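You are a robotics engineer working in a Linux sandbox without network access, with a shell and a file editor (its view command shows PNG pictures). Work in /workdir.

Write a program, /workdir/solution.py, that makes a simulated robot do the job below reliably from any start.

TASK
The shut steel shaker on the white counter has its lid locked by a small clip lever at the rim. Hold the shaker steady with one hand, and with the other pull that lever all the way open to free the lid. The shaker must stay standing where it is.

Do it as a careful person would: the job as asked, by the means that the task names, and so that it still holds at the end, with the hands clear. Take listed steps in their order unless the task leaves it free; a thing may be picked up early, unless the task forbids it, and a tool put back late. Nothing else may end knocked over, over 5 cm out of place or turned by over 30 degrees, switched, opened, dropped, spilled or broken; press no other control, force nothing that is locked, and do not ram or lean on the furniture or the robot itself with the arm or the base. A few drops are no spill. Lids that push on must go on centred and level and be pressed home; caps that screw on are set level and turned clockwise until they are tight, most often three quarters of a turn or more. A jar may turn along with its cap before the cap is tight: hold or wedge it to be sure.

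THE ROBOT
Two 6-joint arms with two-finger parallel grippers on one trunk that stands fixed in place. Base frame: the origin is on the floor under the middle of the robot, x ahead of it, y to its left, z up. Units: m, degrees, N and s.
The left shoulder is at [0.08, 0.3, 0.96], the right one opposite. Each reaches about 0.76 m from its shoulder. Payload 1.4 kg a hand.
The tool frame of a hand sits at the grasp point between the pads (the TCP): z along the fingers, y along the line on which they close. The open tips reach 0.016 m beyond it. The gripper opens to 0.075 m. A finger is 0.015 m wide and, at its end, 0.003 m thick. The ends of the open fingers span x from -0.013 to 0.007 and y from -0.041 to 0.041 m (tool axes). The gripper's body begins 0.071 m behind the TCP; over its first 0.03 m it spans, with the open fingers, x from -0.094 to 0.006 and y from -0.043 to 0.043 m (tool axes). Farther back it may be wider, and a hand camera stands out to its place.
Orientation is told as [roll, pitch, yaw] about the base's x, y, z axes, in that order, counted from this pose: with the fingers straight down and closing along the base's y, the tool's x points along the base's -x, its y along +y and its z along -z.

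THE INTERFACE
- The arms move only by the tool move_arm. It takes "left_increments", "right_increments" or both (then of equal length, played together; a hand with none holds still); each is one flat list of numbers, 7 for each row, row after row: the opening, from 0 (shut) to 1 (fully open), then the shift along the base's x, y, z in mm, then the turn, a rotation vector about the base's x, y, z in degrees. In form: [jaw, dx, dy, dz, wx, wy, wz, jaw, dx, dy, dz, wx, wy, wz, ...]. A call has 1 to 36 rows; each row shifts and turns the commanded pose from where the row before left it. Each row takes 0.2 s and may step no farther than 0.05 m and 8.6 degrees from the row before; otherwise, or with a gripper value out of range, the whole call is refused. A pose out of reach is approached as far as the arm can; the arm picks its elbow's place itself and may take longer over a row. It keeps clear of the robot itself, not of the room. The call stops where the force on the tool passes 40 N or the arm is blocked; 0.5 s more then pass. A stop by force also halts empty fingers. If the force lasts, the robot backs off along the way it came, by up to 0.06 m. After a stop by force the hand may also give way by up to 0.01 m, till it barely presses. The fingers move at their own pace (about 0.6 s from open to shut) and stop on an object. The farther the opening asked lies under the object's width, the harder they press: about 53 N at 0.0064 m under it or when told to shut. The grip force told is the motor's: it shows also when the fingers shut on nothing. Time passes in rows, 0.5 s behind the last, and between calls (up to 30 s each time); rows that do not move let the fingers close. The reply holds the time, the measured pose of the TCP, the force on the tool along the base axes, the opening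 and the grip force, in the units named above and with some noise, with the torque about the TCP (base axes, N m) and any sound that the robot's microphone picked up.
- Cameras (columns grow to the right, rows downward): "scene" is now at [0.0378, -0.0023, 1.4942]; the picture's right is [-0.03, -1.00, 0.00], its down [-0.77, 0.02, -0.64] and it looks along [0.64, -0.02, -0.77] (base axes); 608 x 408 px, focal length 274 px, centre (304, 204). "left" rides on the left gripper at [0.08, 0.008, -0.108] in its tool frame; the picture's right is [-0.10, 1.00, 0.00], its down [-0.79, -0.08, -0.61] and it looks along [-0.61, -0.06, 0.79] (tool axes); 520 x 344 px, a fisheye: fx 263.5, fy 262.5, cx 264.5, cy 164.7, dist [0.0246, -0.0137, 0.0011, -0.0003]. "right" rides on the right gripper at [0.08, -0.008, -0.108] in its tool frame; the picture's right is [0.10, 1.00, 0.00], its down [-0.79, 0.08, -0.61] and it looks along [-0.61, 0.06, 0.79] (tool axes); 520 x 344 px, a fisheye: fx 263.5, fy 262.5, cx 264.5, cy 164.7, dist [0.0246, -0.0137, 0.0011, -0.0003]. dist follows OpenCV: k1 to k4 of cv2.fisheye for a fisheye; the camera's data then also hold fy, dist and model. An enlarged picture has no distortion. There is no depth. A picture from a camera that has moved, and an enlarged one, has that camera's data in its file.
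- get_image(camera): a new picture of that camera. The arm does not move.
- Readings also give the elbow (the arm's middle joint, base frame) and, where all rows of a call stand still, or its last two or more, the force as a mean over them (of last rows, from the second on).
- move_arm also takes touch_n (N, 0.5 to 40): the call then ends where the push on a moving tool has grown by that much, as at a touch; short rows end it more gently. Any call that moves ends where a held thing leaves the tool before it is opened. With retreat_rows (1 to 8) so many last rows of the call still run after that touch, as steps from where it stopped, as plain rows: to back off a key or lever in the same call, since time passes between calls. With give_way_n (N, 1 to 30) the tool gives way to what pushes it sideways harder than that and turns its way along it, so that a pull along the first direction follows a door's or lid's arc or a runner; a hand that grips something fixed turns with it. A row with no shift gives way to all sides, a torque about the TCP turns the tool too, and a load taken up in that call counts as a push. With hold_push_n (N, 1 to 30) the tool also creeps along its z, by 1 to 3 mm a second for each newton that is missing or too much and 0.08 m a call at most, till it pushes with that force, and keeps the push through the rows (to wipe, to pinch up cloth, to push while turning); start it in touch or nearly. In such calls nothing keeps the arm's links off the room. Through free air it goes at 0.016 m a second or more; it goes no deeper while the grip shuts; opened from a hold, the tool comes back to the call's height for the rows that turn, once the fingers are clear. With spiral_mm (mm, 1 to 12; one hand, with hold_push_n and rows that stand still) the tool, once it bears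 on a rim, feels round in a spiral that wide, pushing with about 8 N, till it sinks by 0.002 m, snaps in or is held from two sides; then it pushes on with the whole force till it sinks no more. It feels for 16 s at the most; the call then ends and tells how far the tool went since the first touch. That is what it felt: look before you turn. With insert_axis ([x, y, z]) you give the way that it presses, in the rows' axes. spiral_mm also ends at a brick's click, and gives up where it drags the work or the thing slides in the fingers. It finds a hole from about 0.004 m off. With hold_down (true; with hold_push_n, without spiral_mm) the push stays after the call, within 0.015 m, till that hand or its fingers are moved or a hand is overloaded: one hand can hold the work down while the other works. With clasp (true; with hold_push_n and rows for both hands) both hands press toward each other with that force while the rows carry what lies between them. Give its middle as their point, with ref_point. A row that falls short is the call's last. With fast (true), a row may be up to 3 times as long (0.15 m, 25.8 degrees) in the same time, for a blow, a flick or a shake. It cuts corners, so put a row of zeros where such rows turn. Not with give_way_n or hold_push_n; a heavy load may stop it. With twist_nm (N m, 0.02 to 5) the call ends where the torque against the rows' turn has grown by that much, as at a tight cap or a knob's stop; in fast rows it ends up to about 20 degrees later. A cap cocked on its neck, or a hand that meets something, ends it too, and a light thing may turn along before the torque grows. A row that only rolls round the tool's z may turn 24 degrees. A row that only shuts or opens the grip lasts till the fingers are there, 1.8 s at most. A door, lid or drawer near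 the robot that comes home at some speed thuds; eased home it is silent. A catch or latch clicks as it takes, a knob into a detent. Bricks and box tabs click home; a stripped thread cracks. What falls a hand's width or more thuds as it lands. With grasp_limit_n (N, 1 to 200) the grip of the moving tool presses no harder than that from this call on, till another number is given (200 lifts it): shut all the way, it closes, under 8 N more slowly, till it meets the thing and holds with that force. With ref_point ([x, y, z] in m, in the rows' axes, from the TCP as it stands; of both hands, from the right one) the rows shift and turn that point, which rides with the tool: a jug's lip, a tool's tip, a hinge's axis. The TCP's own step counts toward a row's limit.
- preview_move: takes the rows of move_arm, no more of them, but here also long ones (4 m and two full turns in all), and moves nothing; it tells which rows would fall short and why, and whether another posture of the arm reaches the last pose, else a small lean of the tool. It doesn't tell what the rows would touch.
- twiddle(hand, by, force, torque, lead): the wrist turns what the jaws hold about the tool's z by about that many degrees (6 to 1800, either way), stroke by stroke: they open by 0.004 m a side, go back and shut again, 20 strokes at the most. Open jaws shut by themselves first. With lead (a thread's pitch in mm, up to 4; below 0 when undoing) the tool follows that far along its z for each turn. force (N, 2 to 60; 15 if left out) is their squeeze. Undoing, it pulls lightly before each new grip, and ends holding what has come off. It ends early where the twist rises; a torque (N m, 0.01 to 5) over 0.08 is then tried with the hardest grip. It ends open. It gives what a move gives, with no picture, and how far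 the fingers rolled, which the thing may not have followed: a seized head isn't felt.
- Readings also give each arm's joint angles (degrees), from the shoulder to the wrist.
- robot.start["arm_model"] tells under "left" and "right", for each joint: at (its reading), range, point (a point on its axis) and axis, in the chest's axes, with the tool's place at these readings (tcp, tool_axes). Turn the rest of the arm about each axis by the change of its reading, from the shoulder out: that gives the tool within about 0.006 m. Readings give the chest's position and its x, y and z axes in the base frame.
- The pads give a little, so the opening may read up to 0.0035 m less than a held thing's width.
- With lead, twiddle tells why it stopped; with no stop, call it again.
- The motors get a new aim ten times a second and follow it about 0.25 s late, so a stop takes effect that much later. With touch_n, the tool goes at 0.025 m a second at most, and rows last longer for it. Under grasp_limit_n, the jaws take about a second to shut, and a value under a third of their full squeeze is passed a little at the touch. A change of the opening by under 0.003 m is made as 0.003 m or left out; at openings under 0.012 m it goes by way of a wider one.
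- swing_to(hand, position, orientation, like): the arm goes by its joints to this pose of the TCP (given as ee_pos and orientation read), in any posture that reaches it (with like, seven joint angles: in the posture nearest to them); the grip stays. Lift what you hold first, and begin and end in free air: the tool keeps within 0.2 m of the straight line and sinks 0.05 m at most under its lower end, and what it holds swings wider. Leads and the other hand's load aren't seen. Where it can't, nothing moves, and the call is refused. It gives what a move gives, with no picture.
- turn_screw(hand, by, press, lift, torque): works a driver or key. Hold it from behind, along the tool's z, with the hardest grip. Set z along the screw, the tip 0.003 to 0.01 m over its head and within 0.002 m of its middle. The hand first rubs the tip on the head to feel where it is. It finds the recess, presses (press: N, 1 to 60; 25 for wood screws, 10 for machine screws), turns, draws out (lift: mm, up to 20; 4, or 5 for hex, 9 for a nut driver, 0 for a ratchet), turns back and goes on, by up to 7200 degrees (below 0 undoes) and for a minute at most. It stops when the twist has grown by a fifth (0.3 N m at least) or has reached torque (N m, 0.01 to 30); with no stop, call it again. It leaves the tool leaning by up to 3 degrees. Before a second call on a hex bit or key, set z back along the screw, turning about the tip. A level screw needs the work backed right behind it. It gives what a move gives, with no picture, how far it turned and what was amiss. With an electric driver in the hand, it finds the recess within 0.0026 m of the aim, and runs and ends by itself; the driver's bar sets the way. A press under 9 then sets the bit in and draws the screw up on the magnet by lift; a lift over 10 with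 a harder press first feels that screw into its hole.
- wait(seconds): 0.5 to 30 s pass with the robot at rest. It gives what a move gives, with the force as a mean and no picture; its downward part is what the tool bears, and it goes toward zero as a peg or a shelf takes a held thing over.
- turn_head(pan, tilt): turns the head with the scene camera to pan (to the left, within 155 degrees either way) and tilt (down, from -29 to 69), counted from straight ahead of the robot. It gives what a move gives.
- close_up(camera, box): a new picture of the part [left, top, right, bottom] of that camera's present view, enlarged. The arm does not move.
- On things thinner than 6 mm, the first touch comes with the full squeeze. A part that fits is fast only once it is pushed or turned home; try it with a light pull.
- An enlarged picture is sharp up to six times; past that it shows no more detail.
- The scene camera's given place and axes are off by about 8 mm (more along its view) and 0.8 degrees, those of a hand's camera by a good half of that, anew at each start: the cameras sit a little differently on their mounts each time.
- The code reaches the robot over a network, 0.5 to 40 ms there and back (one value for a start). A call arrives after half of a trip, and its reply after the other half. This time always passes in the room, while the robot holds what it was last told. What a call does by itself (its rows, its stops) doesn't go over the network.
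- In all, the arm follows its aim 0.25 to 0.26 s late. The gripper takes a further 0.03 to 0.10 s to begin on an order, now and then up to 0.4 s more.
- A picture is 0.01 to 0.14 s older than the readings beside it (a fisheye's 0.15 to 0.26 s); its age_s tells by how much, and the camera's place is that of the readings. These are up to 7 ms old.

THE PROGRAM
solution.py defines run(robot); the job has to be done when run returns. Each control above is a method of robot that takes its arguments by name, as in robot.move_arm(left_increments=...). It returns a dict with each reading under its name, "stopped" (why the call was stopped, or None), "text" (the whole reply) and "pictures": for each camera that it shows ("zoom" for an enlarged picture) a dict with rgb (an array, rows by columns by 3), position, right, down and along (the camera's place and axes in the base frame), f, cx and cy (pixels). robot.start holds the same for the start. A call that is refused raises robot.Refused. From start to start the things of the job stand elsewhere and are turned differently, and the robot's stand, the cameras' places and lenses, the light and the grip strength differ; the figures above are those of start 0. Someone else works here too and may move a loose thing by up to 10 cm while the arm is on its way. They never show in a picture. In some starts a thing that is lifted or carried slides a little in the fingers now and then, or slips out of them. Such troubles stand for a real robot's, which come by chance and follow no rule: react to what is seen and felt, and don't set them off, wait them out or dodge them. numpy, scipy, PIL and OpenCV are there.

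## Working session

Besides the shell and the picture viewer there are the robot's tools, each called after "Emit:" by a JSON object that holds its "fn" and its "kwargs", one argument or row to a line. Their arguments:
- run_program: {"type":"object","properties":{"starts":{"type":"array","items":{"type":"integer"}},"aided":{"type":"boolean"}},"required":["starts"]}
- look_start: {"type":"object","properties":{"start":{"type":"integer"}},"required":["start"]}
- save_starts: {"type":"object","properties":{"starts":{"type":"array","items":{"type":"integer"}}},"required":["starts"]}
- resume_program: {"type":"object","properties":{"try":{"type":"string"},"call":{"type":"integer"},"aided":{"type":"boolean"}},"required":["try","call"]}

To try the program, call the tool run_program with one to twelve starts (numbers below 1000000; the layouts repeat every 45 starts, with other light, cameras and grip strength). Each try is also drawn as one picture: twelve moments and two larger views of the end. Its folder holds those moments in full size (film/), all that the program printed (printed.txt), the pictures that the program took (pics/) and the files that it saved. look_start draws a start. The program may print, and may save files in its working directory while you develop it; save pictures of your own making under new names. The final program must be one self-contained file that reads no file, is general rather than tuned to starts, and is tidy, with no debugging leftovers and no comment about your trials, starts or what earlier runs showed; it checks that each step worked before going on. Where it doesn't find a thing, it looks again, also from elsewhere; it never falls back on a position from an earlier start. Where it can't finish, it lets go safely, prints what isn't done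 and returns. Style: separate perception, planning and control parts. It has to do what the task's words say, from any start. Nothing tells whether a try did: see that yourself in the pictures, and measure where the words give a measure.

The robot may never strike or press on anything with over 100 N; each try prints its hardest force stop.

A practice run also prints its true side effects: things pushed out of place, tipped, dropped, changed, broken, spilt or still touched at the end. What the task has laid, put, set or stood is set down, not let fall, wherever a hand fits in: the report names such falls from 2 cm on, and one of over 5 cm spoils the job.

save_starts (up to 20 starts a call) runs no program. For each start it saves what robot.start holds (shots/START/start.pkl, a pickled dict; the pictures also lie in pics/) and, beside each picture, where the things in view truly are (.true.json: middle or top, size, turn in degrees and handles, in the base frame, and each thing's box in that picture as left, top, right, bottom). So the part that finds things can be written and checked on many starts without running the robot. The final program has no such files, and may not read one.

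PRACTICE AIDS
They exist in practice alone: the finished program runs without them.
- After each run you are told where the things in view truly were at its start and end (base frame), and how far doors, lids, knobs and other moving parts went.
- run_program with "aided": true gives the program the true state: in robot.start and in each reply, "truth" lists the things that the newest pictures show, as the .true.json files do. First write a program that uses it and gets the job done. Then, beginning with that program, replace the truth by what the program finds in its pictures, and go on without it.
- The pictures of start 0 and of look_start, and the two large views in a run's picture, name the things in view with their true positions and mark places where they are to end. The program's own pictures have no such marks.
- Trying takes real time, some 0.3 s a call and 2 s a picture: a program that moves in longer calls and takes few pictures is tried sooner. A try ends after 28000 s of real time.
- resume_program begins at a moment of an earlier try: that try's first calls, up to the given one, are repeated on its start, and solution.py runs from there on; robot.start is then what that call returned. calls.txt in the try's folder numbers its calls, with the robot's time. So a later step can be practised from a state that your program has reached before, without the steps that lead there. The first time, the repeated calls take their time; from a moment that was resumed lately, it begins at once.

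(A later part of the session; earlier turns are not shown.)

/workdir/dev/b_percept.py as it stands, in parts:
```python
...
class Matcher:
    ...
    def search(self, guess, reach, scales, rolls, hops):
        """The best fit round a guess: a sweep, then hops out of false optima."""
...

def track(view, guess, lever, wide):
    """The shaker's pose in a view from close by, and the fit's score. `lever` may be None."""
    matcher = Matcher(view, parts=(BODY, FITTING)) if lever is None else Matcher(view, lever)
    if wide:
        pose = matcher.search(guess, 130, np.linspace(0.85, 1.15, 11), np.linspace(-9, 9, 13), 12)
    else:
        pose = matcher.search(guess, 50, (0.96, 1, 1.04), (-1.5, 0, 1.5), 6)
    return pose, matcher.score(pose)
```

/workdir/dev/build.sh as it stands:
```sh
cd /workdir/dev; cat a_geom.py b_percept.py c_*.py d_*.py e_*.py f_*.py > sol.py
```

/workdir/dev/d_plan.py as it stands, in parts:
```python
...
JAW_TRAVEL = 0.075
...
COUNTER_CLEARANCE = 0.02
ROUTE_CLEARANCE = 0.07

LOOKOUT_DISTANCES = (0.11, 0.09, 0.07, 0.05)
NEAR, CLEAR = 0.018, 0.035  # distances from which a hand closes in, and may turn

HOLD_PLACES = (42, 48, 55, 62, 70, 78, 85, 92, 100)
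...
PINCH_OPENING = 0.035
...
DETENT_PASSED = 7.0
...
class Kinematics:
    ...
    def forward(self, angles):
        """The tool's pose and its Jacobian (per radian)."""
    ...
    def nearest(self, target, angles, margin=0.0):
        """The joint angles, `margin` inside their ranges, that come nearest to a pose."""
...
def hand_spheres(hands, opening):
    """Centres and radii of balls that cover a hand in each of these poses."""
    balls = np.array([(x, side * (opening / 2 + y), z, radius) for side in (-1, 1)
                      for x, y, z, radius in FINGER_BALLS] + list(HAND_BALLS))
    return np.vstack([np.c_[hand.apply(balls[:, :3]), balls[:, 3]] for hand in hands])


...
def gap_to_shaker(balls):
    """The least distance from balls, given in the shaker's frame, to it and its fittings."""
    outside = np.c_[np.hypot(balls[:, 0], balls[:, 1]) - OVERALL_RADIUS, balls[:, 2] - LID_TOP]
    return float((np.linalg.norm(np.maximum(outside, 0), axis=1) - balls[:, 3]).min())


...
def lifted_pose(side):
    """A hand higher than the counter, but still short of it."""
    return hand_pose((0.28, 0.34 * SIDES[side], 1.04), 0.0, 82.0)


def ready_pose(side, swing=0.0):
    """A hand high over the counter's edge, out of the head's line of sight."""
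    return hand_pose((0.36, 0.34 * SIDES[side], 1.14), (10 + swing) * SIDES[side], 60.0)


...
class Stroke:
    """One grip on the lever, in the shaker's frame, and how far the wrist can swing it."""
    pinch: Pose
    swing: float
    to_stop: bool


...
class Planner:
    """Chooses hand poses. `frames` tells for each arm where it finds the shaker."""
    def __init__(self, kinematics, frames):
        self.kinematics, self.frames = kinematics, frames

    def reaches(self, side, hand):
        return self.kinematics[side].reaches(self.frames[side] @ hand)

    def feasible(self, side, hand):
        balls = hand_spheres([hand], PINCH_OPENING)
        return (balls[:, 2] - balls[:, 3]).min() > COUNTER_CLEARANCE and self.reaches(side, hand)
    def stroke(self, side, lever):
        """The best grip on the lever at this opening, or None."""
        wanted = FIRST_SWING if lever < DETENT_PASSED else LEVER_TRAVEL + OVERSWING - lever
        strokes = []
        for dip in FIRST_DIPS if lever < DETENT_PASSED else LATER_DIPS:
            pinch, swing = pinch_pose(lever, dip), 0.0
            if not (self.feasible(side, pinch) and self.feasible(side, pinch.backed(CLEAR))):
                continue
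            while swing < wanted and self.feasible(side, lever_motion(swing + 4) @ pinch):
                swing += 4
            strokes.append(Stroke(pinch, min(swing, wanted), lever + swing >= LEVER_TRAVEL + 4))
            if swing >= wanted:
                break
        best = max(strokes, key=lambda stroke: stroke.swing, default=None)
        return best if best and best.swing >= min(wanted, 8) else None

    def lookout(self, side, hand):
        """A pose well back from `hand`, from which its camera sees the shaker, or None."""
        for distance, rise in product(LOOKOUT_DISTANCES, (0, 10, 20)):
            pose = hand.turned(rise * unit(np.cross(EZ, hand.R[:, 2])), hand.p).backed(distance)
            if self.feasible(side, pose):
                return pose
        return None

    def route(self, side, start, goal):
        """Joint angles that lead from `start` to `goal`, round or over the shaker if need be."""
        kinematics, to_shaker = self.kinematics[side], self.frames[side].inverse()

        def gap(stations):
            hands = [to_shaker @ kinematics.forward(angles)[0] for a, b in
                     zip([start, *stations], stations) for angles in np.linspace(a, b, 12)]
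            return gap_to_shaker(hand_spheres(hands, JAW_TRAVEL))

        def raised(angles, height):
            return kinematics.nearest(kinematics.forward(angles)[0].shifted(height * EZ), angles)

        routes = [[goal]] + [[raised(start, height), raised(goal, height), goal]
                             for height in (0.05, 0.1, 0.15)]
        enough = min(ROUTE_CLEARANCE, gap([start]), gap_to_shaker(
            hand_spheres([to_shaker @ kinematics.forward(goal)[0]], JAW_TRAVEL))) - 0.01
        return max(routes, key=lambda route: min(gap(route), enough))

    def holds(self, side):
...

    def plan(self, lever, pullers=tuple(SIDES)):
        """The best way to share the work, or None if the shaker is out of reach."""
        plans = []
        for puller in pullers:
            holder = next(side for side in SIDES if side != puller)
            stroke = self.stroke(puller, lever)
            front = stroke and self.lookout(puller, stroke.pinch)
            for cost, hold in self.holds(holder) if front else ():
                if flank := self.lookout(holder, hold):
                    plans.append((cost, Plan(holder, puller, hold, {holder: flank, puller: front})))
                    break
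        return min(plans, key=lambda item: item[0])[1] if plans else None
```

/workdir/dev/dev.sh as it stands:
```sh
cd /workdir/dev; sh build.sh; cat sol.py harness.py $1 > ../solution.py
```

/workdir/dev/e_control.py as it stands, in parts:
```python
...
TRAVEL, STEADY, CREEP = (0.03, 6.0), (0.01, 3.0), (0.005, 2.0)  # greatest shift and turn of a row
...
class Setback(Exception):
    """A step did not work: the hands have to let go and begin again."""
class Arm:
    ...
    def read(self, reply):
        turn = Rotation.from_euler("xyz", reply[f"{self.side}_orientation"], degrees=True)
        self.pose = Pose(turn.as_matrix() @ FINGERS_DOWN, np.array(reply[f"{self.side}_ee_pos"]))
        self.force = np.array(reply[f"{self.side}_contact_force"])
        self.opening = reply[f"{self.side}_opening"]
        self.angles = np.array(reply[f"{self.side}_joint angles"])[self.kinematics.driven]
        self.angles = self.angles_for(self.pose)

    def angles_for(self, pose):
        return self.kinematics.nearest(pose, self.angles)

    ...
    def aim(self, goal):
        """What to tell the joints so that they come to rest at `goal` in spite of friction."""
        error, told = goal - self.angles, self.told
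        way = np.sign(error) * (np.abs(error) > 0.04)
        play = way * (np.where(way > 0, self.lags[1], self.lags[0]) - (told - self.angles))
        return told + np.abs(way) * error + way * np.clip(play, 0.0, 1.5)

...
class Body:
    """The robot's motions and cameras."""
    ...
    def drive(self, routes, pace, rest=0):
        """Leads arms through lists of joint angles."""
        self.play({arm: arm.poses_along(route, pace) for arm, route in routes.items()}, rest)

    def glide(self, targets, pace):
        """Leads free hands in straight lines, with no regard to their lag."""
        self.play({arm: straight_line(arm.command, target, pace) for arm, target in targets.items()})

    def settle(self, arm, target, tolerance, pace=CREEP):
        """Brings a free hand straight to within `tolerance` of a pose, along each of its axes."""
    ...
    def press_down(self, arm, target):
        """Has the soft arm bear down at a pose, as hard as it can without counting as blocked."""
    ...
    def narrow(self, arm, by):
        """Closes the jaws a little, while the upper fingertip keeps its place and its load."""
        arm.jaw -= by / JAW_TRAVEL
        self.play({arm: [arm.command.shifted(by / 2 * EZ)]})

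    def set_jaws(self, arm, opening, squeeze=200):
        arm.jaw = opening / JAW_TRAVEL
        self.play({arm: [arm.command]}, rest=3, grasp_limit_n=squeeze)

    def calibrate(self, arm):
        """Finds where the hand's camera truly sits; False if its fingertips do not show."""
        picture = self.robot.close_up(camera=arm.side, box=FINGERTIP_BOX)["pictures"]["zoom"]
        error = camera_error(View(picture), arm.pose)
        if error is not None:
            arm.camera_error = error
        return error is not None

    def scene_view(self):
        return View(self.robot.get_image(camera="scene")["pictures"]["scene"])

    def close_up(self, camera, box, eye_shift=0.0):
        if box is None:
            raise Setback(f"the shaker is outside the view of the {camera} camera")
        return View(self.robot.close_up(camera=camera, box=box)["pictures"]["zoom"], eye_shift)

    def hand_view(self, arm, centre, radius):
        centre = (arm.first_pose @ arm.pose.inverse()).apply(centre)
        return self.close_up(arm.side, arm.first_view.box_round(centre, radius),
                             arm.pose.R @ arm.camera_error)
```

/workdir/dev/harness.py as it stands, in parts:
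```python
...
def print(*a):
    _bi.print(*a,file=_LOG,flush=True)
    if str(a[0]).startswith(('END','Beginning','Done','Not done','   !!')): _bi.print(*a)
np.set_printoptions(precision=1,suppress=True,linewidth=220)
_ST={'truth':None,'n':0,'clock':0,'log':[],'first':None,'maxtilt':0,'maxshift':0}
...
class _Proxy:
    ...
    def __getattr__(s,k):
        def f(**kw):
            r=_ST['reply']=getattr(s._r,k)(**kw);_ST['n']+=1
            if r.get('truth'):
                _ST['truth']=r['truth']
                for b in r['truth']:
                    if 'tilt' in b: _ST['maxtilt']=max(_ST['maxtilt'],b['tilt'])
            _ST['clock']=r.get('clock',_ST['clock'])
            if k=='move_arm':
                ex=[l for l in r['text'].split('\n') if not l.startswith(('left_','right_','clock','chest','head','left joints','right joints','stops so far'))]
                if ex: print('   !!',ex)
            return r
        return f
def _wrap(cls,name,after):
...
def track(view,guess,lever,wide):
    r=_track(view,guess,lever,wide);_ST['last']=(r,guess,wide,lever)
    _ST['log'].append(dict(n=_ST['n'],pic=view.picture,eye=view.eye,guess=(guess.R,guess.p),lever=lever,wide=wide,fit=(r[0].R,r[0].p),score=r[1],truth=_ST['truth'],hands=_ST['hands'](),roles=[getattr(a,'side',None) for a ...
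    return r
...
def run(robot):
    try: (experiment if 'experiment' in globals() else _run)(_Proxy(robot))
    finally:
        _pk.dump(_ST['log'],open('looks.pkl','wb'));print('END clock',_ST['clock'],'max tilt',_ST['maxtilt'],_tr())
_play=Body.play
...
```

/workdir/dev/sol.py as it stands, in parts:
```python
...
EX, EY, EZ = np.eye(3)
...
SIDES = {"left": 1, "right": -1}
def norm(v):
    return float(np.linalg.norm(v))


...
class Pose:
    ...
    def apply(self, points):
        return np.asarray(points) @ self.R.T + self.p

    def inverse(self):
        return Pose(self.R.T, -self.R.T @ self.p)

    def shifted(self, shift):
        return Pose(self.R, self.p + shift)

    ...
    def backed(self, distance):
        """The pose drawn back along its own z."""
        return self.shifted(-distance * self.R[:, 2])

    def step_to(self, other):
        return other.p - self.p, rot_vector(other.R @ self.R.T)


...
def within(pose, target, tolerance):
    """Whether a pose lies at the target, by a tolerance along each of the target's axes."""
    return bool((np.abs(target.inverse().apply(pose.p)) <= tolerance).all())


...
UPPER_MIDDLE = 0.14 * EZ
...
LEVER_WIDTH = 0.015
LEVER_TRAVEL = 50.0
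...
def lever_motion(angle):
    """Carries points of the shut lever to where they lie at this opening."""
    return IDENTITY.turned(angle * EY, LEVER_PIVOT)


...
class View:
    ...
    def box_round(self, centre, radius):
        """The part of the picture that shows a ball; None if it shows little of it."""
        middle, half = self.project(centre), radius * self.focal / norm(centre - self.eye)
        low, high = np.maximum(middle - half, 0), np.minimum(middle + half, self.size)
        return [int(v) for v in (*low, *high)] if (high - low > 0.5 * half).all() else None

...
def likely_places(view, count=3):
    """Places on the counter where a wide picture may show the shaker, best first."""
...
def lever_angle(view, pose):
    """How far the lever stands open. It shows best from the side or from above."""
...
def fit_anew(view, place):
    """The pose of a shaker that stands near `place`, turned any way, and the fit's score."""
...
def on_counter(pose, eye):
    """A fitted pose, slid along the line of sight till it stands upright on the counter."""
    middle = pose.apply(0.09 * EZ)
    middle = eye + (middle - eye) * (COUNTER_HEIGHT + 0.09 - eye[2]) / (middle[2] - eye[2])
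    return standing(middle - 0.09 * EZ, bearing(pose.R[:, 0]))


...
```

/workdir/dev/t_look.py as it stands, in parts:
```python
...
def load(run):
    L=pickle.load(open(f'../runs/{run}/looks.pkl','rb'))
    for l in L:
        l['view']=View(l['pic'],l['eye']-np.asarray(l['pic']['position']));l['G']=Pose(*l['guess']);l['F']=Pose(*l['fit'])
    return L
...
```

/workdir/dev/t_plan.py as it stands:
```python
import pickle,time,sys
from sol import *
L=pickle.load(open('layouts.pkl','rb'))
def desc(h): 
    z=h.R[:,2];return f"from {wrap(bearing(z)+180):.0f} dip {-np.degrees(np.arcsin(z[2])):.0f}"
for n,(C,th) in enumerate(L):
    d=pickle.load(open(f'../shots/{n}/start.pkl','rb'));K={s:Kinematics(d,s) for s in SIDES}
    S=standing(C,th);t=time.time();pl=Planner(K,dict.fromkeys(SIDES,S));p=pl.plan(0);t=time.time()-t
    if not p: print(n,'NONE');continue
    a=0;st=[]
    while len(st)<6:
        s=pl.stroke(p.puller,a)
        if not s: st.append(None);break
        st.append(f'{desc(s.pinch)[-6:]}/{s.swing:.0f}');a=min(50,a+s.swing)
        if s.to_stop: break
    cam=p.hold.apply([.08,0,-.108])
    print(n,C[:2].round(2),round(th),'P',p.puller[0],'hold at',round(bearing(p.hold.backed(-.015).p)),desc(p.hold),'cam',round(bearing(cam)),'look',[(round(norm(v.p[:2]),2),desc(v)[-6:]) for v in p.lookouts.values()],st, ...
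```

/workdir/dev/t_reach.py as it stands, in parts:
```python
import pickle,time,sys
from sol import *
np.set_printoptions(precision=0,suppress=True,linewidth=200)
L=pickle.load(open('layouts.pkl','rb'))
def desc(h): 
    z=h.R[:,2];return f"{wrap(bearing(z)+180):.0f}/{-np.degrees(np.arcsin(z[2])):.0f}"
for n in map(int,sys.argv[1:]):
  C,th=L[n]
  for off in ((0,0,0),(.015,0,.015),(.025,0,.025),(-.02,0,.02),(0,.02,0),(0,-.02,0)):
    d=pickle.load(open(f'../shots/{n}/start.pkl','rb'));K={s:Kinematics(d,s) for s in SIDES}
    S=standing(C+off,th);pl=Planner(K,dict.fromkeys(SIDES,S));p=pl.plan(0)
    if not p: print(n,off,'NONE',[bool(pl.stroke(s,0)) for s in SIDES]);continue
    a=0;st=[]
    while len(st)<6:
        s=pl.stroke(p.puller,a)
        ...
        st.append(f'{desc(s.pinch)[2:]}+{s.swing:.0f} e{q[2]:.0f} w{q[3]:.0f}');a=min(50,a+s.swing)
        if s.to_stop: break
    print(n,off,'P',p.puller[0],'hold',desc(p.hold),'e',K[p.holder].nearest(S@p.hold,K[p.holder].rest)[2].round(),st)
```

```bash
cd /workdir/dev; sed -i 's/^HOLD_PLACES = .*/HOLD_PLACES = (48, 55, 62, 70, 78, 85, 92, 100)/' d_plan.py; python - <<'E'
def sub(path, old, new):
    s=open(path).read(); assert s.count(old)==1,(path,old,s.count(old)); open(path,'w').write(s.replace(old,new))
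P='d_plan.py'
sub(P,"""    swing: float
    to_stop: bool
""","""    swing: float
""")
sub(P,"Stroke(pinch, min(swing, wanted), lever + swing >= LEVER_TRAVEL + 4)","Stroke(pinch, min(swing, wanted))")
sub(P,"""ROUTE_CLEARANCE = 0.07
""","""ROUTE_CLEARANCE = 0.07
ROUTE_HEIGHTS = (0.0, 1.13, 1.18, 1.23)  # least heights of a travelling hand, in order of choice
SAFE_HEIGHTS = ROUTE_HEIGHTS[2:]  # these clear the shaker wherever it stands
""")
sub(P,"def route(self, side, start, goal):","def route(self, side, start, goal, heights):")
sub(P,"""            return kinematics.nearest(kinematics.forward(angles)[0].shifted(height * EZ), angles)

        routes = [[goal]] + [[raised(start, height), raised(goal, height), goal]
                             for height in (0.05, 0.1, 0.15)]
        enough = min(ROUTE_CLEARANCE, gap([start]), gap_to_shaker(
            hand_spheres([to_shaker @ kinematics.forward(goal)[0]], JAW_TRAVEL))) - 0.01
        return max(routes, key=lambda route: min(gap(route), enough))
""","""            hand = kinematics.forward(angles)[0]
            return kinematics.nearest(hand.shifted(max(0, height - hand.p[2]) * EZ), angles)

        routes = [[start, raised(start, height), raised(goal, height), goal] for height in heights]
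        enough = min(ROUTE_CLEARANCE, gap([start, start]), gap([goal, goal])) - 0.01
        return max(routes, key=lambda route: min(gap(route), enough))[1:]
""")
sub(P,"""            hands = [to_shaker @ kinematics.forward(angles)[0] for a, b in
                     zip([start, *stations], stations) for angles in np.linspace(a, b, 12)]
""","""            hands = [to_shaker @ kinematics.forward(angles)[0]
                     for a, b in zip(stations, stations[1:]) for angles in np.linspace(a, b, 12)]
""")
E
cat > f_job.py <<'E'
# ---------------------------------------------------------------------------
# The job
# ---------------------------------------------------------------------------

ATTEMPTS = 5
GRIPS = 8
HEAD_TURNS = ((0, 45), (20, 48), (-20, 48), (0, 60))
LEAST_SCORE, SURE_SCORE = 0.16, 0.19  # of a fit that is to be believed, and beyond doubt
ARRIVED = (0.05, 0.05, 0.05)  # tolerances along the tool's axes
ROUGH = (0.01, 0.01, 0.01)
COARSE = (0.004, 0.003, 0.003)
FINE = (0.0025, 0.0015, 0.0008)
HOLD_TOLERANCE = (0.02, 0.02, 0.012)
PINCH_TOLERANCE = (0.006, 0.004, 0.003)
SEATING = 0.0013  # how far the lower fingertip is moved towards the wall at a time
LEAST_JAW_STEP, NARROWEST_HOLD = 0.0032, 0.048
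FULL_SQUEEZE, SOFT_SQUEEZE = 200, 35  # N; the soft grip slips at the lever's stop
SWING_STEP = 14.0
WIDTH_TOLERANCE = 0.0025
GREATEST_TILT = 3.5
LEVER_OPEN, LEVER_NEARLY_OPEN = LEVER_TRAVEL - 1, LEVER_TRAVEL - 4


class Job:
    def __init__(self, robot):
        self.body = Body(robot)
        self.arms = self.body.arms
        self.frames = {}  # the shaker's pose in the terms of each arm's own readings
        self.planner = Planner({side: self.arms[side].kinematics for side in SIDES}, self.frames)
        self.holder = self.puller = None  # arms that are close to the shaker
        self.lever, self.lever_touched = 0.0, False

    def get_ready(self):
        """Lifts the hands over the counter and calibrates their cameras."""
        self.body.glide({arm: lifted_pose(side) for side, arm in self.arms.items()}, TRAVEL)
        pending = list(self.arms.values())
        for swing in (0, 20, -20):
            if pending:
                self.body.drive({arm: [arm.angles_for(ready_pose(arm.side, swing))]
                                 for arm in pending}, TRAVEL, rest=1)
                pending = [arm for arm in pending if not self.body.calibrate(arm)]

    def survey(self):
        """The standing shaker's pose and its lever's angle, as the head sees them."""
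        for turn in (None, *HEAD_TURNS):
            if turn:
                self.body.turn_head(*turn)
            wide = self.body.scene_view()
            for place in likely_places(wide):
                view = self.body.close_up("scene", wide.box_round(place + 0.09 * EZ, 0.13))
                pose, score = fit_anew(view, place)
                if score > LEAST_SCORE:
                    return on_counter(pose, view.eye), lever_angle(view, pose)
        raise Setback("the shaker was not found")

    def look(self, arm, wide=False, lever_known=True):
        """Finds the shaker anew with a hand's camera, near where that arm expects it."""
        guess, lever = self.frames[arm.side], self.lever if lever_known else None
        view = self.body.hand_view(arm, guess.apply(0.125 * EZ), 0.095)
        pose, score = track(view, guess, lever, wide)
        if score < SURE_SCORE and not wide:
            pose, score = max((pose, score), track(view, guess, lever, True), key=lambda f: f[1])
        shift = norm(pose.apply(UPPER_MIDDLE) - guess.apply(UPPER_MIDDLE))
        if score < LEAST_SCORE or shift > (0.05 if wide else 0.02):
            raise Setback(f"the {arm.side} hand does not see the shaker where it was")
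        self.frames[arm.side] = pose
        return view

    def read_lever(self):
        """Measures the lever's angle from the side, with the holding hand's camera."""
        view = self.look(self.holder, lever_known=False)
        self.lever = lever_angle(view, self.frames[self.holder.side])

    def place(self, arm, hand, tolerance, pace=CREEP):
        """Brings a hand to a pose in the shaker's frame, and looks from there."""
        self.body.settle(arm, self.frames[arm.side] @ hand, tolerance, pace)
        self.look(arm)

    def is_at(self, arm, hand, tolerance):
        return within(arm.pose, self.frames[arm.side] @ hand, tolerance)

    def travel(self, goals, heights):
        """Takes both hands to poses in the base frame, clear of the shaker."""
        routes = {arm: self.planner.route(side, arm.angles, arm.angles_for(goals[side]), heights)
                  for side, arm in self.arms.items()}
        self.body.drive(routes, TRAVEL, rest=1)
        for side, arm in self.arms.items():
            if not within(arm.pose, goals[side], ARRIVED):
                raise Setback(f"the {side} hand did not arrive")

    def make_plan(self, pullers=tuple(SIDES)):
        plan = self.planner.plan(self.lever, pullers)
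        if plan is None:
            raise Setback("the shaker is out of reach")
        return plan

    def approach(self, shaker):
        """Brings both hands to where they see the shaker, and plans by what they see."""
        self.frames.update(dict.fromkeys(SIDES, shaker))
        plan = self.make_plan()
        self.arms[plan.holder].jaw = 1.0
        self.arms[plan.puller].jaw = PINCH_OPENING / JAW_TRAVEL
        self.travel({side: shaker @ pose for side, pose in plan.lookouts.items()}, ROUTE_HEIGHTS)
        for arm in self.arms.values():
            self.look(arm, wide=True)
        return self.make_plan([plan.puller])

    def hold(self, plan):
        """Presses one fingertip on the lid and seats the other against the wall."""
        arm = self.holder = self.arms[plan.holder]
        hover = plan.hold.shifted(0.005 * EZ)
        self.place(arm, hover.backed(0.05), COARSE, TRAVEL)
        self.place(arm, hover.backed(NEAR), COARSE)
        self.place(arm, hover.backed(0.002), (0.002, 0.002, 0.001))
        self.body.press_down(arm, self.frames[arm.side] @ plan.hold)
        self.look(arm)
        self.secure_hold(plan)

    def secure_hold(self, plan):
        """Checks that the lid bears the hand, and snugs its lower fingertip up to the wall."""
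        arm = self.holder
        if not self.is_at(arm, plan.hold, HOLD_TOLERANCE):
            raise Setback("the holding hand does not rest on the shaker")
        room = arm.opening - NARROWEST_HOLD
        if room > LEAST_JAW_STEP:
            self.body.narrow(arm, max(LEAST_JAW_STEP, min(SEATING / -plan.hold.R[2, 2], room / 3)))

    def next_stroke(self):
        stroke = self.planner.stroke(self.puller.side, self.lever)
        if stroke is None:
            raise Setback("the lever is out of reach")
        return stroke

    def pinch(self, depth):
        """Closes the jaws on the lever's sides; returns the stroke that is possible from there."""
        arm = self.puller
        self.place(arm, self.next_stroke().pinch.backed(CLEAR), COARSE, (0.015, 5.0))
        stroke = self.next_stroke()
        self.place(arm, stroke.pinch.backed(NEAR), COARSE)
        hand = stroke.pinch.backed(-depth)
        for _ in range(3):
            self.place(arm, hand, FINE)
            if self.is_at(arm, hand, 1.5 * np.array(FINE)):
                break
        if not self.is_at(arm, hand, PINCH_TOLERANCE):
            raise Setback("the fingers do not get round the lever")
        self.lever_touched = True
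        self.body.set_jaws(arm, 0.0, FULL_SQUEEZE if self.lever < DETENT_PASSED else SOFT_SQUEEZE)
        return stroke

    def swing(self, angle):
        """Turns the hand, and the lever with it, about the lever's pivot."""
        arm, frame = self.puller, self.frames[self.puller.side]
        hand = frame.inverse() @ arm.pose
        route = [arm.aim(arm.angles_for(frame @ lever_motion(part) @ hand))
                 for part in np.linspace(0, angle, 2 + int(abs(angle) / 3))[1:]]
        self.body.drive({arm: route}, CREEP, rest=2)

    def pull(self, plan, stroke):
        """Swings the pinched lever step by step, and sets the shaker down if it tips along."""
        arm, steps = self.puller, int(np.ceil(stroke.swing / SWING_STEP))
        upright = self.frames[arm.side]
        for _ in range(steps):
            self.secure_hold(plan)
            self.swing(stroke.swing / steps)
            self.look(arm, lever_known=False)
            tilt = upright.step_to(self.frames[arm.side])[1] @ upright.R[:, 1]
            if tilt > GREATEST_TILT:
                self.swing(-tilt)
                break

    def back_off(self, arm, distance, pace=CREEP):
        self.body.settle(arm, arm.pose.backed(distance), ROUGH, pace)

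    def open_lever(self, plan):
        """Grips and swings, again and again, till the lever stands at its stop."""
        if self.lever_touched:
            self.read_lever()
        arm = self.puller = self.arms[plan.puller]
        self.place(arm, self.next_stroke().pinch.backed(0.06), COARSE, TRAVEL)
        depth = 0.0
        for _ in range(GRIPS):
            stroke, before = self.pinch(depth), self.lever
            misfit = arm.opening - LEVER_WIDTH
            if gripped := abs(misfit) < WIDTH_TOLERANCE:
                self.pull(plan, stroke)
            self.body.set_jaws(arm, PINCH_OPENING)
            self.back_off(arm, CLEAR)
            self.read_lever()
            goes_no_farther = min(before, self.lever) >= LEVER_NEARLY_OPEN
            if gripped and (self.lever >= LEVER_OPEN or goes_no_farther):
                return
            self.look(arm)
            if misfit > WIDTH_TOLERANCE:
                depth -= 0.0015
            else:
                depth = depth + 0.001 if self.lever < DETENT_PASSED else 0.0
        raise Setback("the lever does not open")

    def withdraw(self):
        """Lets go, the lever first, and takes both hands well away."""
        if arm := self.puller:
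            self.body.set_jaws(arm, PINCH_OPENING)
            self.back_off(arm, CLEAR, STEADY)
            self.puller = None
        if arm := self.holder:
            self.body.set_jaws(arm, JAW_TRAVEL)
            lifted = arm.angles_for(arm.pose.shifted(0.008 * EZ).backed(0.003))
            self.body.drive({arm: [lifted + arm.lags.mean(0)]}, STEADY, rest=1)
            self.back_off(arm, 2 * CLEAR, STEADY)
            self.holder = None
        self.travel({side: ready_pose(side) for side in SIDES}, SAFE_HEIGHTS)

    def run(self):
        """Works till the head sees the lever open, or the hands have twice found it so."""
        openings = 0
        for attempts_left in range(ATTEMPTS, -1, -1):
            try:
                if self.frames:
                    self.withdraw()
                else:
                    self.get_ready()
                shaker, lever = self.survey()
                if openings > 1 or (openings and lever >= LEVER_NEARLY_OPEN):
                    print("Done: the lever is open, the shaker stands and the hands are clear.")
                    return
                if attempts_left:
                    self.lever = lever if self.lever_touched else 0.0
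                    plan = self.approach(shaker)
                    self.hold(plan)
                    self.open_lever(plan)
                    openings += 1
            except (Setback, self.body.robot.Refused) as trouble:
                print(f"Setback: {trouble}")
        print("Not done: the lever was not seen fully open with the hands clear.")


def run(robot):
    Job(robot).run()
E
python - <<'E'
def sub(path, old, new):
    s=open(path).read(); assert s.count(old)==1,(path,old,s.count(old)); open(path,'w').write(s.replace(old,new))
sub('e_control.py',"""    def scene_view(self):""","""    def turn_head(self, pan, tilt):
        self.robot.turn_head(pan=pan, tilt=tilt)

    def scene_view(self):""")
sub('harness.py',"'Beginning'","'Setback'")
sub('harness.py',"""            if k=='move_arm':
""","""            if k=='move_arm':
                for sd in SIDES:
                    e=r[sd+'_joint angles'][3];_ST['elbow']=min(_ST.get('elbow',180),e)
                    if e<26: print('      elbow',sd,e,'call',_ST['n'])
""")
sub('harness.py',"""'max tilt',_ST['maxtilt'],""","""'max tilt',_ST['maxtilt'],'min elbow',_ST.get('elbow'),'min score %.2f'%min([l['score'] for l in _ST['log']]+[9]),""")
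for f in ('t_plan.py','t_reach.py'):
    s=open(f).read().replace('if s.to_stop: break','if a>=50: break');open(f,'w').write(s)
E
sh dev.sh; python -c "import sol"; python t_plan.py | grep -c NONE
```

```text
0
```

Emit:
{"fn": "run_program", "kwargs": {
  "starts": [17,37,42,13,7,8],
  "aided": true
}}

```text
start 17: the program ran to its end; ended at 135 s after 84 calls; force stops 0; side effects: none; picture: runs/038_start17/film.png
truly, at the start (base frame, m): front steel shaker middle [0.744, -0.007, 0.982], turned -176.0 degrees; front steel shaker clip middle [0.706, 0.041, 1.05], turned to 0.0 degrees (shut 0.0, open 50.0)
truly, at the end (base frame, m): front steel shaker middle [0.754, -0.009, 0.982], turned -180.0 degrees; front steel shaker clip middle [0.708, 0.056, 1.039], turned to 50.0 degrees (shut 0.0, open 50.0)
truly, parts that move: front steel shaker clip turns from 0 (shut) to 50 (open) degrees: 0 at the start, 0 to 50 on the way, 50 at the end; front steel shaker lid turns from 0 (shut) to 105 (open) degrees: -0 at the start, -0 to -0 on the way, -0 at the end
Done: the lever is open, the shaker stands and the hands are clear.
END clock 134.2 max tilt 0 min elbow 38.3 min score 0.21  T:d=[10 -2  0] yaw-4 tilt0 lev=50.0

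start 37: the program ran to its end; ended at 116 s after 69 calls; force stops 0; side effects: none; picture: runs/038_start37/film.png
truly, at the start (base frame, m): front steel shaker middle [0.713, -0.116, 0.982], turned -119.0 degrees; front steel shaker clip middle [0.652, -0.122, 1.05], turned to 0.0 degrees (shut 0.0, open 50.0)
truly, at the end (base frame, m): front steel shaker middle [0.715, -0.122, 0.982], turned -120.0 degrees; front steel shaker clip middle [0.636, -0.129, 1.039], turned to 50.0 degrees (shut 0.0, open 50.0); front steel shaker lid middle [0.71, -0.119, 1.058], turned to -0.0 degrees (shut 0.0, open 105.0)
truly, parts that move: front steel shaker clip turns from 0 (shut) to 50 (open) degrees: 0 at the start, 0 to 50 on the way, 50 at the end; front steel shaker lid turns from 0 (shut) to 105 (open) degrees: -0 at the start, -0 to -0 on the way, -0 at the end
Done: the lever is open, the shaker stands and the hands are clear.
END clock 114.5 max tilt 1 min elbow 37.8 min score 0.24  T:d=[ 2 -6  0] yaw-1 tilt0 lev=50.0

start 42: the program ran to its end; ended at 131 s after 82 calls; force stops 0; side effects: none; picture: runs/038_start42/film.png
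truly, at the start (base frame, m): front steel shaker middle [0.72, 0.015, 0.982], turned -153.0 degrees; front steel shaker clip middle [0.665, 0.044, 1.05], turned to 0.0 degrees (shut 0.0, open 50.0)
truly, at the end (base frame, m): front steel shaker middle [0.726, 0.017, 0.982], turned -152.0 degrees; front steel shaker clip middle [0.655, 0.053, 1.039], turned to 50.0 degrees (shut 0.0, open 50.0)
truly, parts that move: front steel shaker clip turns from 0 (shut) to 50 (open) degrees: 0 at the start, 0 to 50 on the way, 50 at the end; front steel shaker lid turns from 0 (shut) to 105 (open) degrees: -0 at the start, -0 to -0 on the way, -0 at the end
Done: the lever is open, the shaker stands and the hands are clear.
END clock 130.1 max tilt 0 min elbow 38.8 min score 0.23  T:d=[6 2 0] yaw+1 tilt0 lev=50.0

start 13: the program ran to its end; ended at 137 s after 85 calls; force stops 0; side effects: none; picture: runs/038_start13/film.png
truly, at the start (base frame, m): front steel shaker middle [0.705, -0.078, 0.982], turned -71.0 degrees; front steel shaker clip middle [0.669, -0.128, 1.05], turned to 0.0 degrees (shut 0.0, open 50.0)
truly, at the end (base frame, m): front steel shaker middle [0.714, -0.079, 0.982], turned -68.0 degrees; front steel shaker clip middle [0.672, -0.146, 1.039], turned to 50.0 degrees (shut 0.0, open 50.0); front steel shaker lid middle [0.709, -0.082, 1.058], turned to -0.0 degrees (shut 0.0, open 105.0)
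truly, parts that move: front steel shaker clip turns from 0 (shut) to 50 (open) degrees: 0 at the start, 0 to 50 on the way, 50 at the end; front steel shaker lid turns from 0 (shut) to 105 (open) degrees: -0 at the start, -0 to -0 on the way, -0 at the end
Done: the lever is open, the shaker stands and the hands are clear.
END clock 135.2 max tilt 0 min elbow 42.2 min score 0.23  T:d=[ 9 -1  0] yaw+3 tilt0 lev=50.0

start 7: the program ran to its end; ended at 114 s after 70 calls; force stops 0; side effects: none; picture: runs/038_start7/film.png
truly, at the start (base frame, m): front steel shaker middle [0.654, -0.144, 0.982], turned -119.0 degrees; front steel shaker clip middle [0.593, -0.15, 1.05], turned to 0.0 degrees (shut 0.0, open 50.0); front steel shaker lid middle [0.649, -0.141, 1.058], turned to -0.0 degrees (shut 0.0, open 105.0)
truly, at the end (base frame, m): front steel shaker middle [0.655, -0.149, 0.982], turned -118.0 degrees; front steel shaker clip middle [0.576, -0.16, 1.039], turned to 49.9 degrees (shut 0.0, open 50.0); front steel shaker lid middle [0.649, -0.147, 1.058], turned to -0.0 degrees (shut 0.0, open 105.0)
truly, parts that move: front steel shaker clip turns from 0 (shut) to 50 (open) degrees: 0 at the start, 0 to 50 on the way, 49.9 at the end; front steel shaker lid turns from 0 (shut) to 105 (open) degrees: -0 at the start, -0 to -0 on the way, -0 at the end
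Done: the lever is open, the shaker stands and the hands are clear.
END clock 112.3 max tilt 0 min elbow 34.3 min score 0.22  T:d=[ 1 -5  0] yaw+1 tilt0 lev=49.9

start 8: the program ran to its end; ended at 79 s after 31 calls; force stops 0; side effects: none; picture: runs/038_start8/film.png
truly, at the start (base frame, m): front steel shaker middle [0.674, -0.095, 0.982], turned 172.0 degrees; front steel shaker clip middle [0.646, -0.04, 1.05], turned to 0.0 degrees (shut 0.0, open 50.0)
truly, at the end (base frame, m): front steel shaker middle [0.674, -0.095, 0.982], turned 172.0 degrees; front steel shaker clip middle [0.646, -0.04, 1.05], turned to 0.0 degrees (shut 0.0, open 50.0); front steel shaker lid middle [0.675, -0.089, 1.058], turned to -0.0 degrees (shut 0.0, open 105.0)
truly, parts that move: front steel shaker clip turns from 0 (shut) to 50 (open) degrees: 0 at the start, 0 to 0 on the way, 0 at the end; front steel shaker lid turns from 0 (shut) to 105 (open) degrees: -0 at the start, -0 to -0 on the way, -0 at the end
Setback: the left hand does not see the shaker where it was
Setback: the left hand does not see the shaker where it was
Setback: the left hand does not see the shaker where it was
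Setback: the left hand does not see the shaker where it was
Setback: the left hand does not see the shaker where it was
Not done: the lever was not seen fully open with the hands clear.
END clock 77.7 max tilt 0 min elbow 68.6 min score 0.27  T:d=[0 0 0] yaw+0 tilt0 lev=0.0
```

```bash
cd /workdir/dev; head -8 ../runs/038_start8/log.txt | cut -c1-200; cat t_look.py; python - <<'E'
import pickle
from sol import *
np.set_printoptions(precision=1,suppress=True,linewidth=200)
for l in pickle.load(open('../runs/038_start8/looks.pkl','rb')):
    g,f=Pose(*l['guess']),Pose(*l['fit']);print(l['n'],l['score'],1e3*(f.apply(UPPER_MIDDLE)-g.apply(UPPER_MIDDLE)),g.step_to(f)[1],g.p*1e3)
E
grep -h "look .W" ../runs/0{22,38}_*/log.txt | sed 's/|.*//'
```

```text
calib left True [-0.6  1.4 -5.8]
calib right True [ 4.   0.4 -6.1]
  6 survey [674.6 -96.3 900. ] 121 (0.5,)  T:d=[0 0 0] yaw+0 tilt0 lev=0.0
plan: puller left hold at 85 from 85 dip 25
Setback: the left hand does not see the shaker where it was
 11 survey [674.6 -96.3 900. ] 121 (0.5,)  T:d=[0 0 0] yaw+0 tilt0 lev=0.0
plan: puller left hold at 85 from 85 dip 25
Setback: the left hand does not see the shaker where it was
import sys,pickle,time
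from sol import *
np.set_printoptions(precision=1,suppress=True,linewidth=200)
def draw(v,pose,lever=0,col=(0,255,0),im=None):
    im=v.picture['rgb'].copy() if im is None else im
    e=Matcher(v,lever).edges(pose).placed(pose)
    for x,y in v.project(e.points): cv2.circle(im,(int(round(x)),int(round(y))),1,col,-1)
    return im
def load(run):
    L=pickle.load(open(f'../runs/{run}/looks.pkl','rb'))
    for l in L:
        l['view']=View(l['pic'],l['eye']-np.asarray(l['pic']['position']));l['G']=Pose(*l['guess']);l['F']=Pose(*l['fit'])
    return L
if __name__=='__main__':
    L=load(sys.argv[1]);ims=[]
    for n in sys.argv[2:]:
        l=[x for x in L if x['n']==int(n)][0];v=l['view']
        im=draw(v,l['F'],l['got'],im=draw(v,l['G'],l['lever'],(255,0,0)));ims.append(cv2.resize(im,(520,520)))
    while len(ims)%min(3,len(ims)): ims.append(ims[0]*0)
    k=min(3,len(ims))
    cv2.imwrite('/tmp/m.png',np.vstack([np.hstack(ims[i:i+k]) for i in range(0,len(ims),k)])[...,::-1])
8 0.26931685310510617 [-16.4  -7.5  53.2] [-2.  -9.1 -0.5] [674.6 -96.3 900. ]
13 0.284690532518541 [-16.   -7.2  53.3] [-2.1 -9.2 -0.4] [674.6 -96.3 900. ]
18 0.274864177554806 [-15.6  -7.9  53.2] [-1.9 -9.1 -0.3] [674.6 -96.3 900. ]
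23 0.2773101702133126 [-15.4  -7.8  53.4] [-2.  -9.1 -0.3] [674.6 -96.3 900. ]
28 0.28320615756051193 [-15.6  -8.2  53.3] [-1.9 -9.  -0.3] [674.6 -96.3 900. ]
  8 look lW 0.26 mv [ 0.6 -8.3 -1.3] [1.  0.2 1.6] 
  9 look rW 0.26 mv [  8.3 -11.6  15.5] [-1.7 -2.9 -0.5] 
  8 look lW 0.28 mv [-12.4  -5.6  19.5] [-1.9  2.8  0.3] 
  9 look rW 0.30 mv [ -6.7 -11.5  19.8] [-3.1 -1.8 -0.4] 
  8 look lW 0.34 mv [-33.4  15.3 -14.9] [-2.2  2.2  1.2] 
  9 look rW 0.26 mv [-23.6   8.2  -1.8] [ 7.  -1.5  1. ] 
  8 look lW 0.31 mv [ 18.1 -15.3  14.4] [ 2.2  3.  -2. ] 
  9 look rW 0.27 mv [  3.3 -16.8   1.1] [0.9 0.3 1.4] 
  8 look lW 0.31 mv [ 31.7 -14.5  14.4] [1.1 3.7 0.1] 
  9 look rW 0.24 mv [ 27.8 -18.5  17.9] [-0.4  2.2 -1.4] 
  8 look lW 0.27 mv [2.5 3.5 3.3] [ 0.9 -0.8 -0.4] 
  9 look rW 0.26 mv [ 5.9 -1.6  1.9] [-0.9  1.4 -0.8] 
  8 look lW 0.32 mv [ 13.8 -10.1   3.7] [ 0.6 -2.7 -0.3] 
  9 look rW 0.25 mv [ 19.3 -23.7  14.1] [2.5 1.2 0.4] 
  8 look lW 0.28 mv [-11.7  -5.4  20.6] [-1.9  2.8  0.4] 
  9 look rW 0.31 mv [ -6.7 -11.3  20.1] [-3.1 -1.8 -0.4] 
  8 look lW 0.34 mv [-1.4 -2.3 -3.3] [ 3.  -4.5  1.1] 
  9 look rW 0.29 mv [-2.5 -5.8 -5.3] [-1.3 -0.6  0.8] 
  8 look lW 0.30 mv [-15.7   7.6  31.9] [ 0.6  4.1 -0.2] 
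  9 look rW 0.33 mv [-20.7  -9.1  -1. ] [ 0.4  0.7 -0.8] 
  8 look lW 0.30 mv [-23.9   6.4   3.3] [ 0.8  0.5 -0.2] 
  9 look rW 0.27 mv [-34.1  -1.6  -8.4] [ 0.2 -0.7  2.8] 
```

```bash
cd /workdir/dev; sed -i "s/l\['got'\]/l['lever'] or 0/; s/draw(v,l\['G'\],l\['lever'\],/draw(v,l['G'],l['lever'] or 0,/" t_look.py; python t_look.py 038_start8 8; cat t_wide.py
```

```text
import pickle,json,time
from sol import *
L=pickle.load(open('layouts.pkl','rb'))
for s in range(45):
    d=pickle.load(open(f'../shots/{s}/start.pkl','rb'));t=time.time()
    P=likely_places(View(d['pictures']['scene']))
    print(s,[int(norm(p-L[s][0])*1e3) for p in P],'%.1f'%(time.time()-t),end=' | ')
print()
M,F=pickle.load(open('F3.pkl','rb'))
for f in F:
    if f['tag'][0]!='s': continue
    v=View(f['p']);t=time.time();P,sc=fit_anew(v,f['C']+[.01,-.01,0]);t=time.time()-t
    print(f['s'],'%.3f'%sc,((P.p-f['C'])*1e3).round(1),rot_vector(P.R@rot(-f['th']*EZ)).round(1),np.round(lever_angle(v,P),2),'%.1f'%t)
```

View /tmp/m.png

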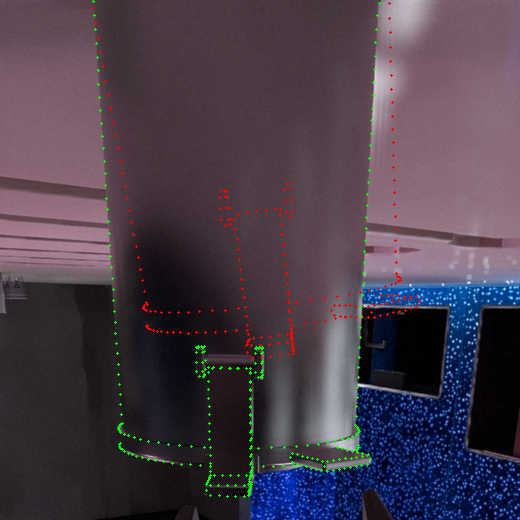

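```bash
cd /workdir/dev; python - <<'E'
def sub(path, old, new):
    s=open(path).read(); assert s.count(old)==1,(path,old,s.count(old)); open(path,'w').write(s.replace(old,new))
F='f_job.py'
sub(F,"""        view = self.body.hand_view(arm, guess.apply(0.125 * EZ), 0.095)
""","""        view = self.body.hand_view(arm, guess.apply(0.125 * EZ), 0.14 if wide else 0.095)
""")
sub(F,"(0.05 if wide else 0.02)","(0.1 if wide else 0.025)")
sub(F,'''    def make_plan(self, pullers=tuple(SIDES)):
        plan = self.planner.plan(self.lever, pullers)
''','''    def make_plan(self, pullers):
        plan = self.planner.plan(self.lever, pullers)
''')
sub(F,'''        self.frames.update(dict.fromkeys(SIDES, shaker))
        plan = self.make_plan()
        self.arms[plan.holder].jaw = 1.0
        self.arms[plan.puller].jaw = PINCH_OPENING / JAW_TRAVEL
        self.travel({side: shaker @ pose for side, pose in plan.lookouts.items()}, ROUTE_HEIGHTS)
        for arm in self.arms.values():
            self.look(arm, wide=True)
        return self.make_plan([plan.puller])
''','''        self.frames.update(dict.fromkeys(SIDES, shaker))
        plan = self.make_plan(SIDES)
        self.arms[plan.holder].jaw = 1.0
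        self.arms[plan.puller].jaw = PINCH_OPENING / JAW_TRAVEL
        for wide in (True, False):
            self.travel({side: self.frames[side] @ lookout
                         for side, lookout in plan.lookouts.items()}, ROUTE_HEIGHTS)
            for arm in self.arms.values():
                self.look(arm, wide)
            plan = self.make_plan([plan.puller])
        return plan
''')
sub(F,'''                print(f"Setback: {trouble}")
''','''                print(f"Setback: {trouble}")
                self.planner.vary_lookouts()
''')
P='d_plan.py'
sub(P,"LOOKOUT_DISTANCES = (0.11, 0.09, 0.07, 0.05)\n","LOOKOUT_DISTANCES = (0.11, 0.09, 0.07, 0.05)\nLOOKOUT_RISES = (0, 10, 20)\n")
sub(P,'''        self.kinematics, self.frames = kinematics, frames
''','''        self.kinematics, self.frames = kinematics, frames
        self.rises = LOOKOUT_RISES

    def vary_lookouts(self):
        """Makes the hands look from another height next time."""
        self.rises = np.roll(self.rises, -1)
''')
sub(P,"product(LOOKOUT_DISTANCES, (0, 10, 20))","product(LOOKOUT_DISTANCES, self.rises)")
sub(P,"def plan(self, lever, pullers=tuple(SIDES)):","def plan(self, lever, pullers):")
sub('c_percept2.py' if 'def track' in open('c_percept2.py').read() else 'b_percept.py',"matcher.search(guess, 130, np.linspace(0.85, 1.15, 11), np.linspace(-9, 9, 13), 12)","matcher.search(guess, 150, np.linspace(0.82, 1.18, 13), np.linspace(-12, 12, 13), 12)")
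for f in ('t_plan.py','t_reach.py'):
    s=open(f).read().replace('pl.plan(0)','pl.plan(0,SIDES)');open(f,'w').write(s)
E
cat > x_wide.py <<'E'
def experiment(robot):
    job=Job(robot);job.get_ready();shaker,_=job.survey()
    try: job.approach(shaker)
    except Setback as e: print('Setback',e)
    for l in _ST['log']:
        g,f=Pose(*l['guess']),Pose(*l['fit'])
        print('END',l.get('side'),l['wide'],'%.2f'%l['score'],1e3*(f.apply(UPPER_MIDDLE)-g.apply(UPPER_MIDDLE)),g.step_to(f)[1])
E
sh dev.sh x_wide.py
```

```text
(no output)
```

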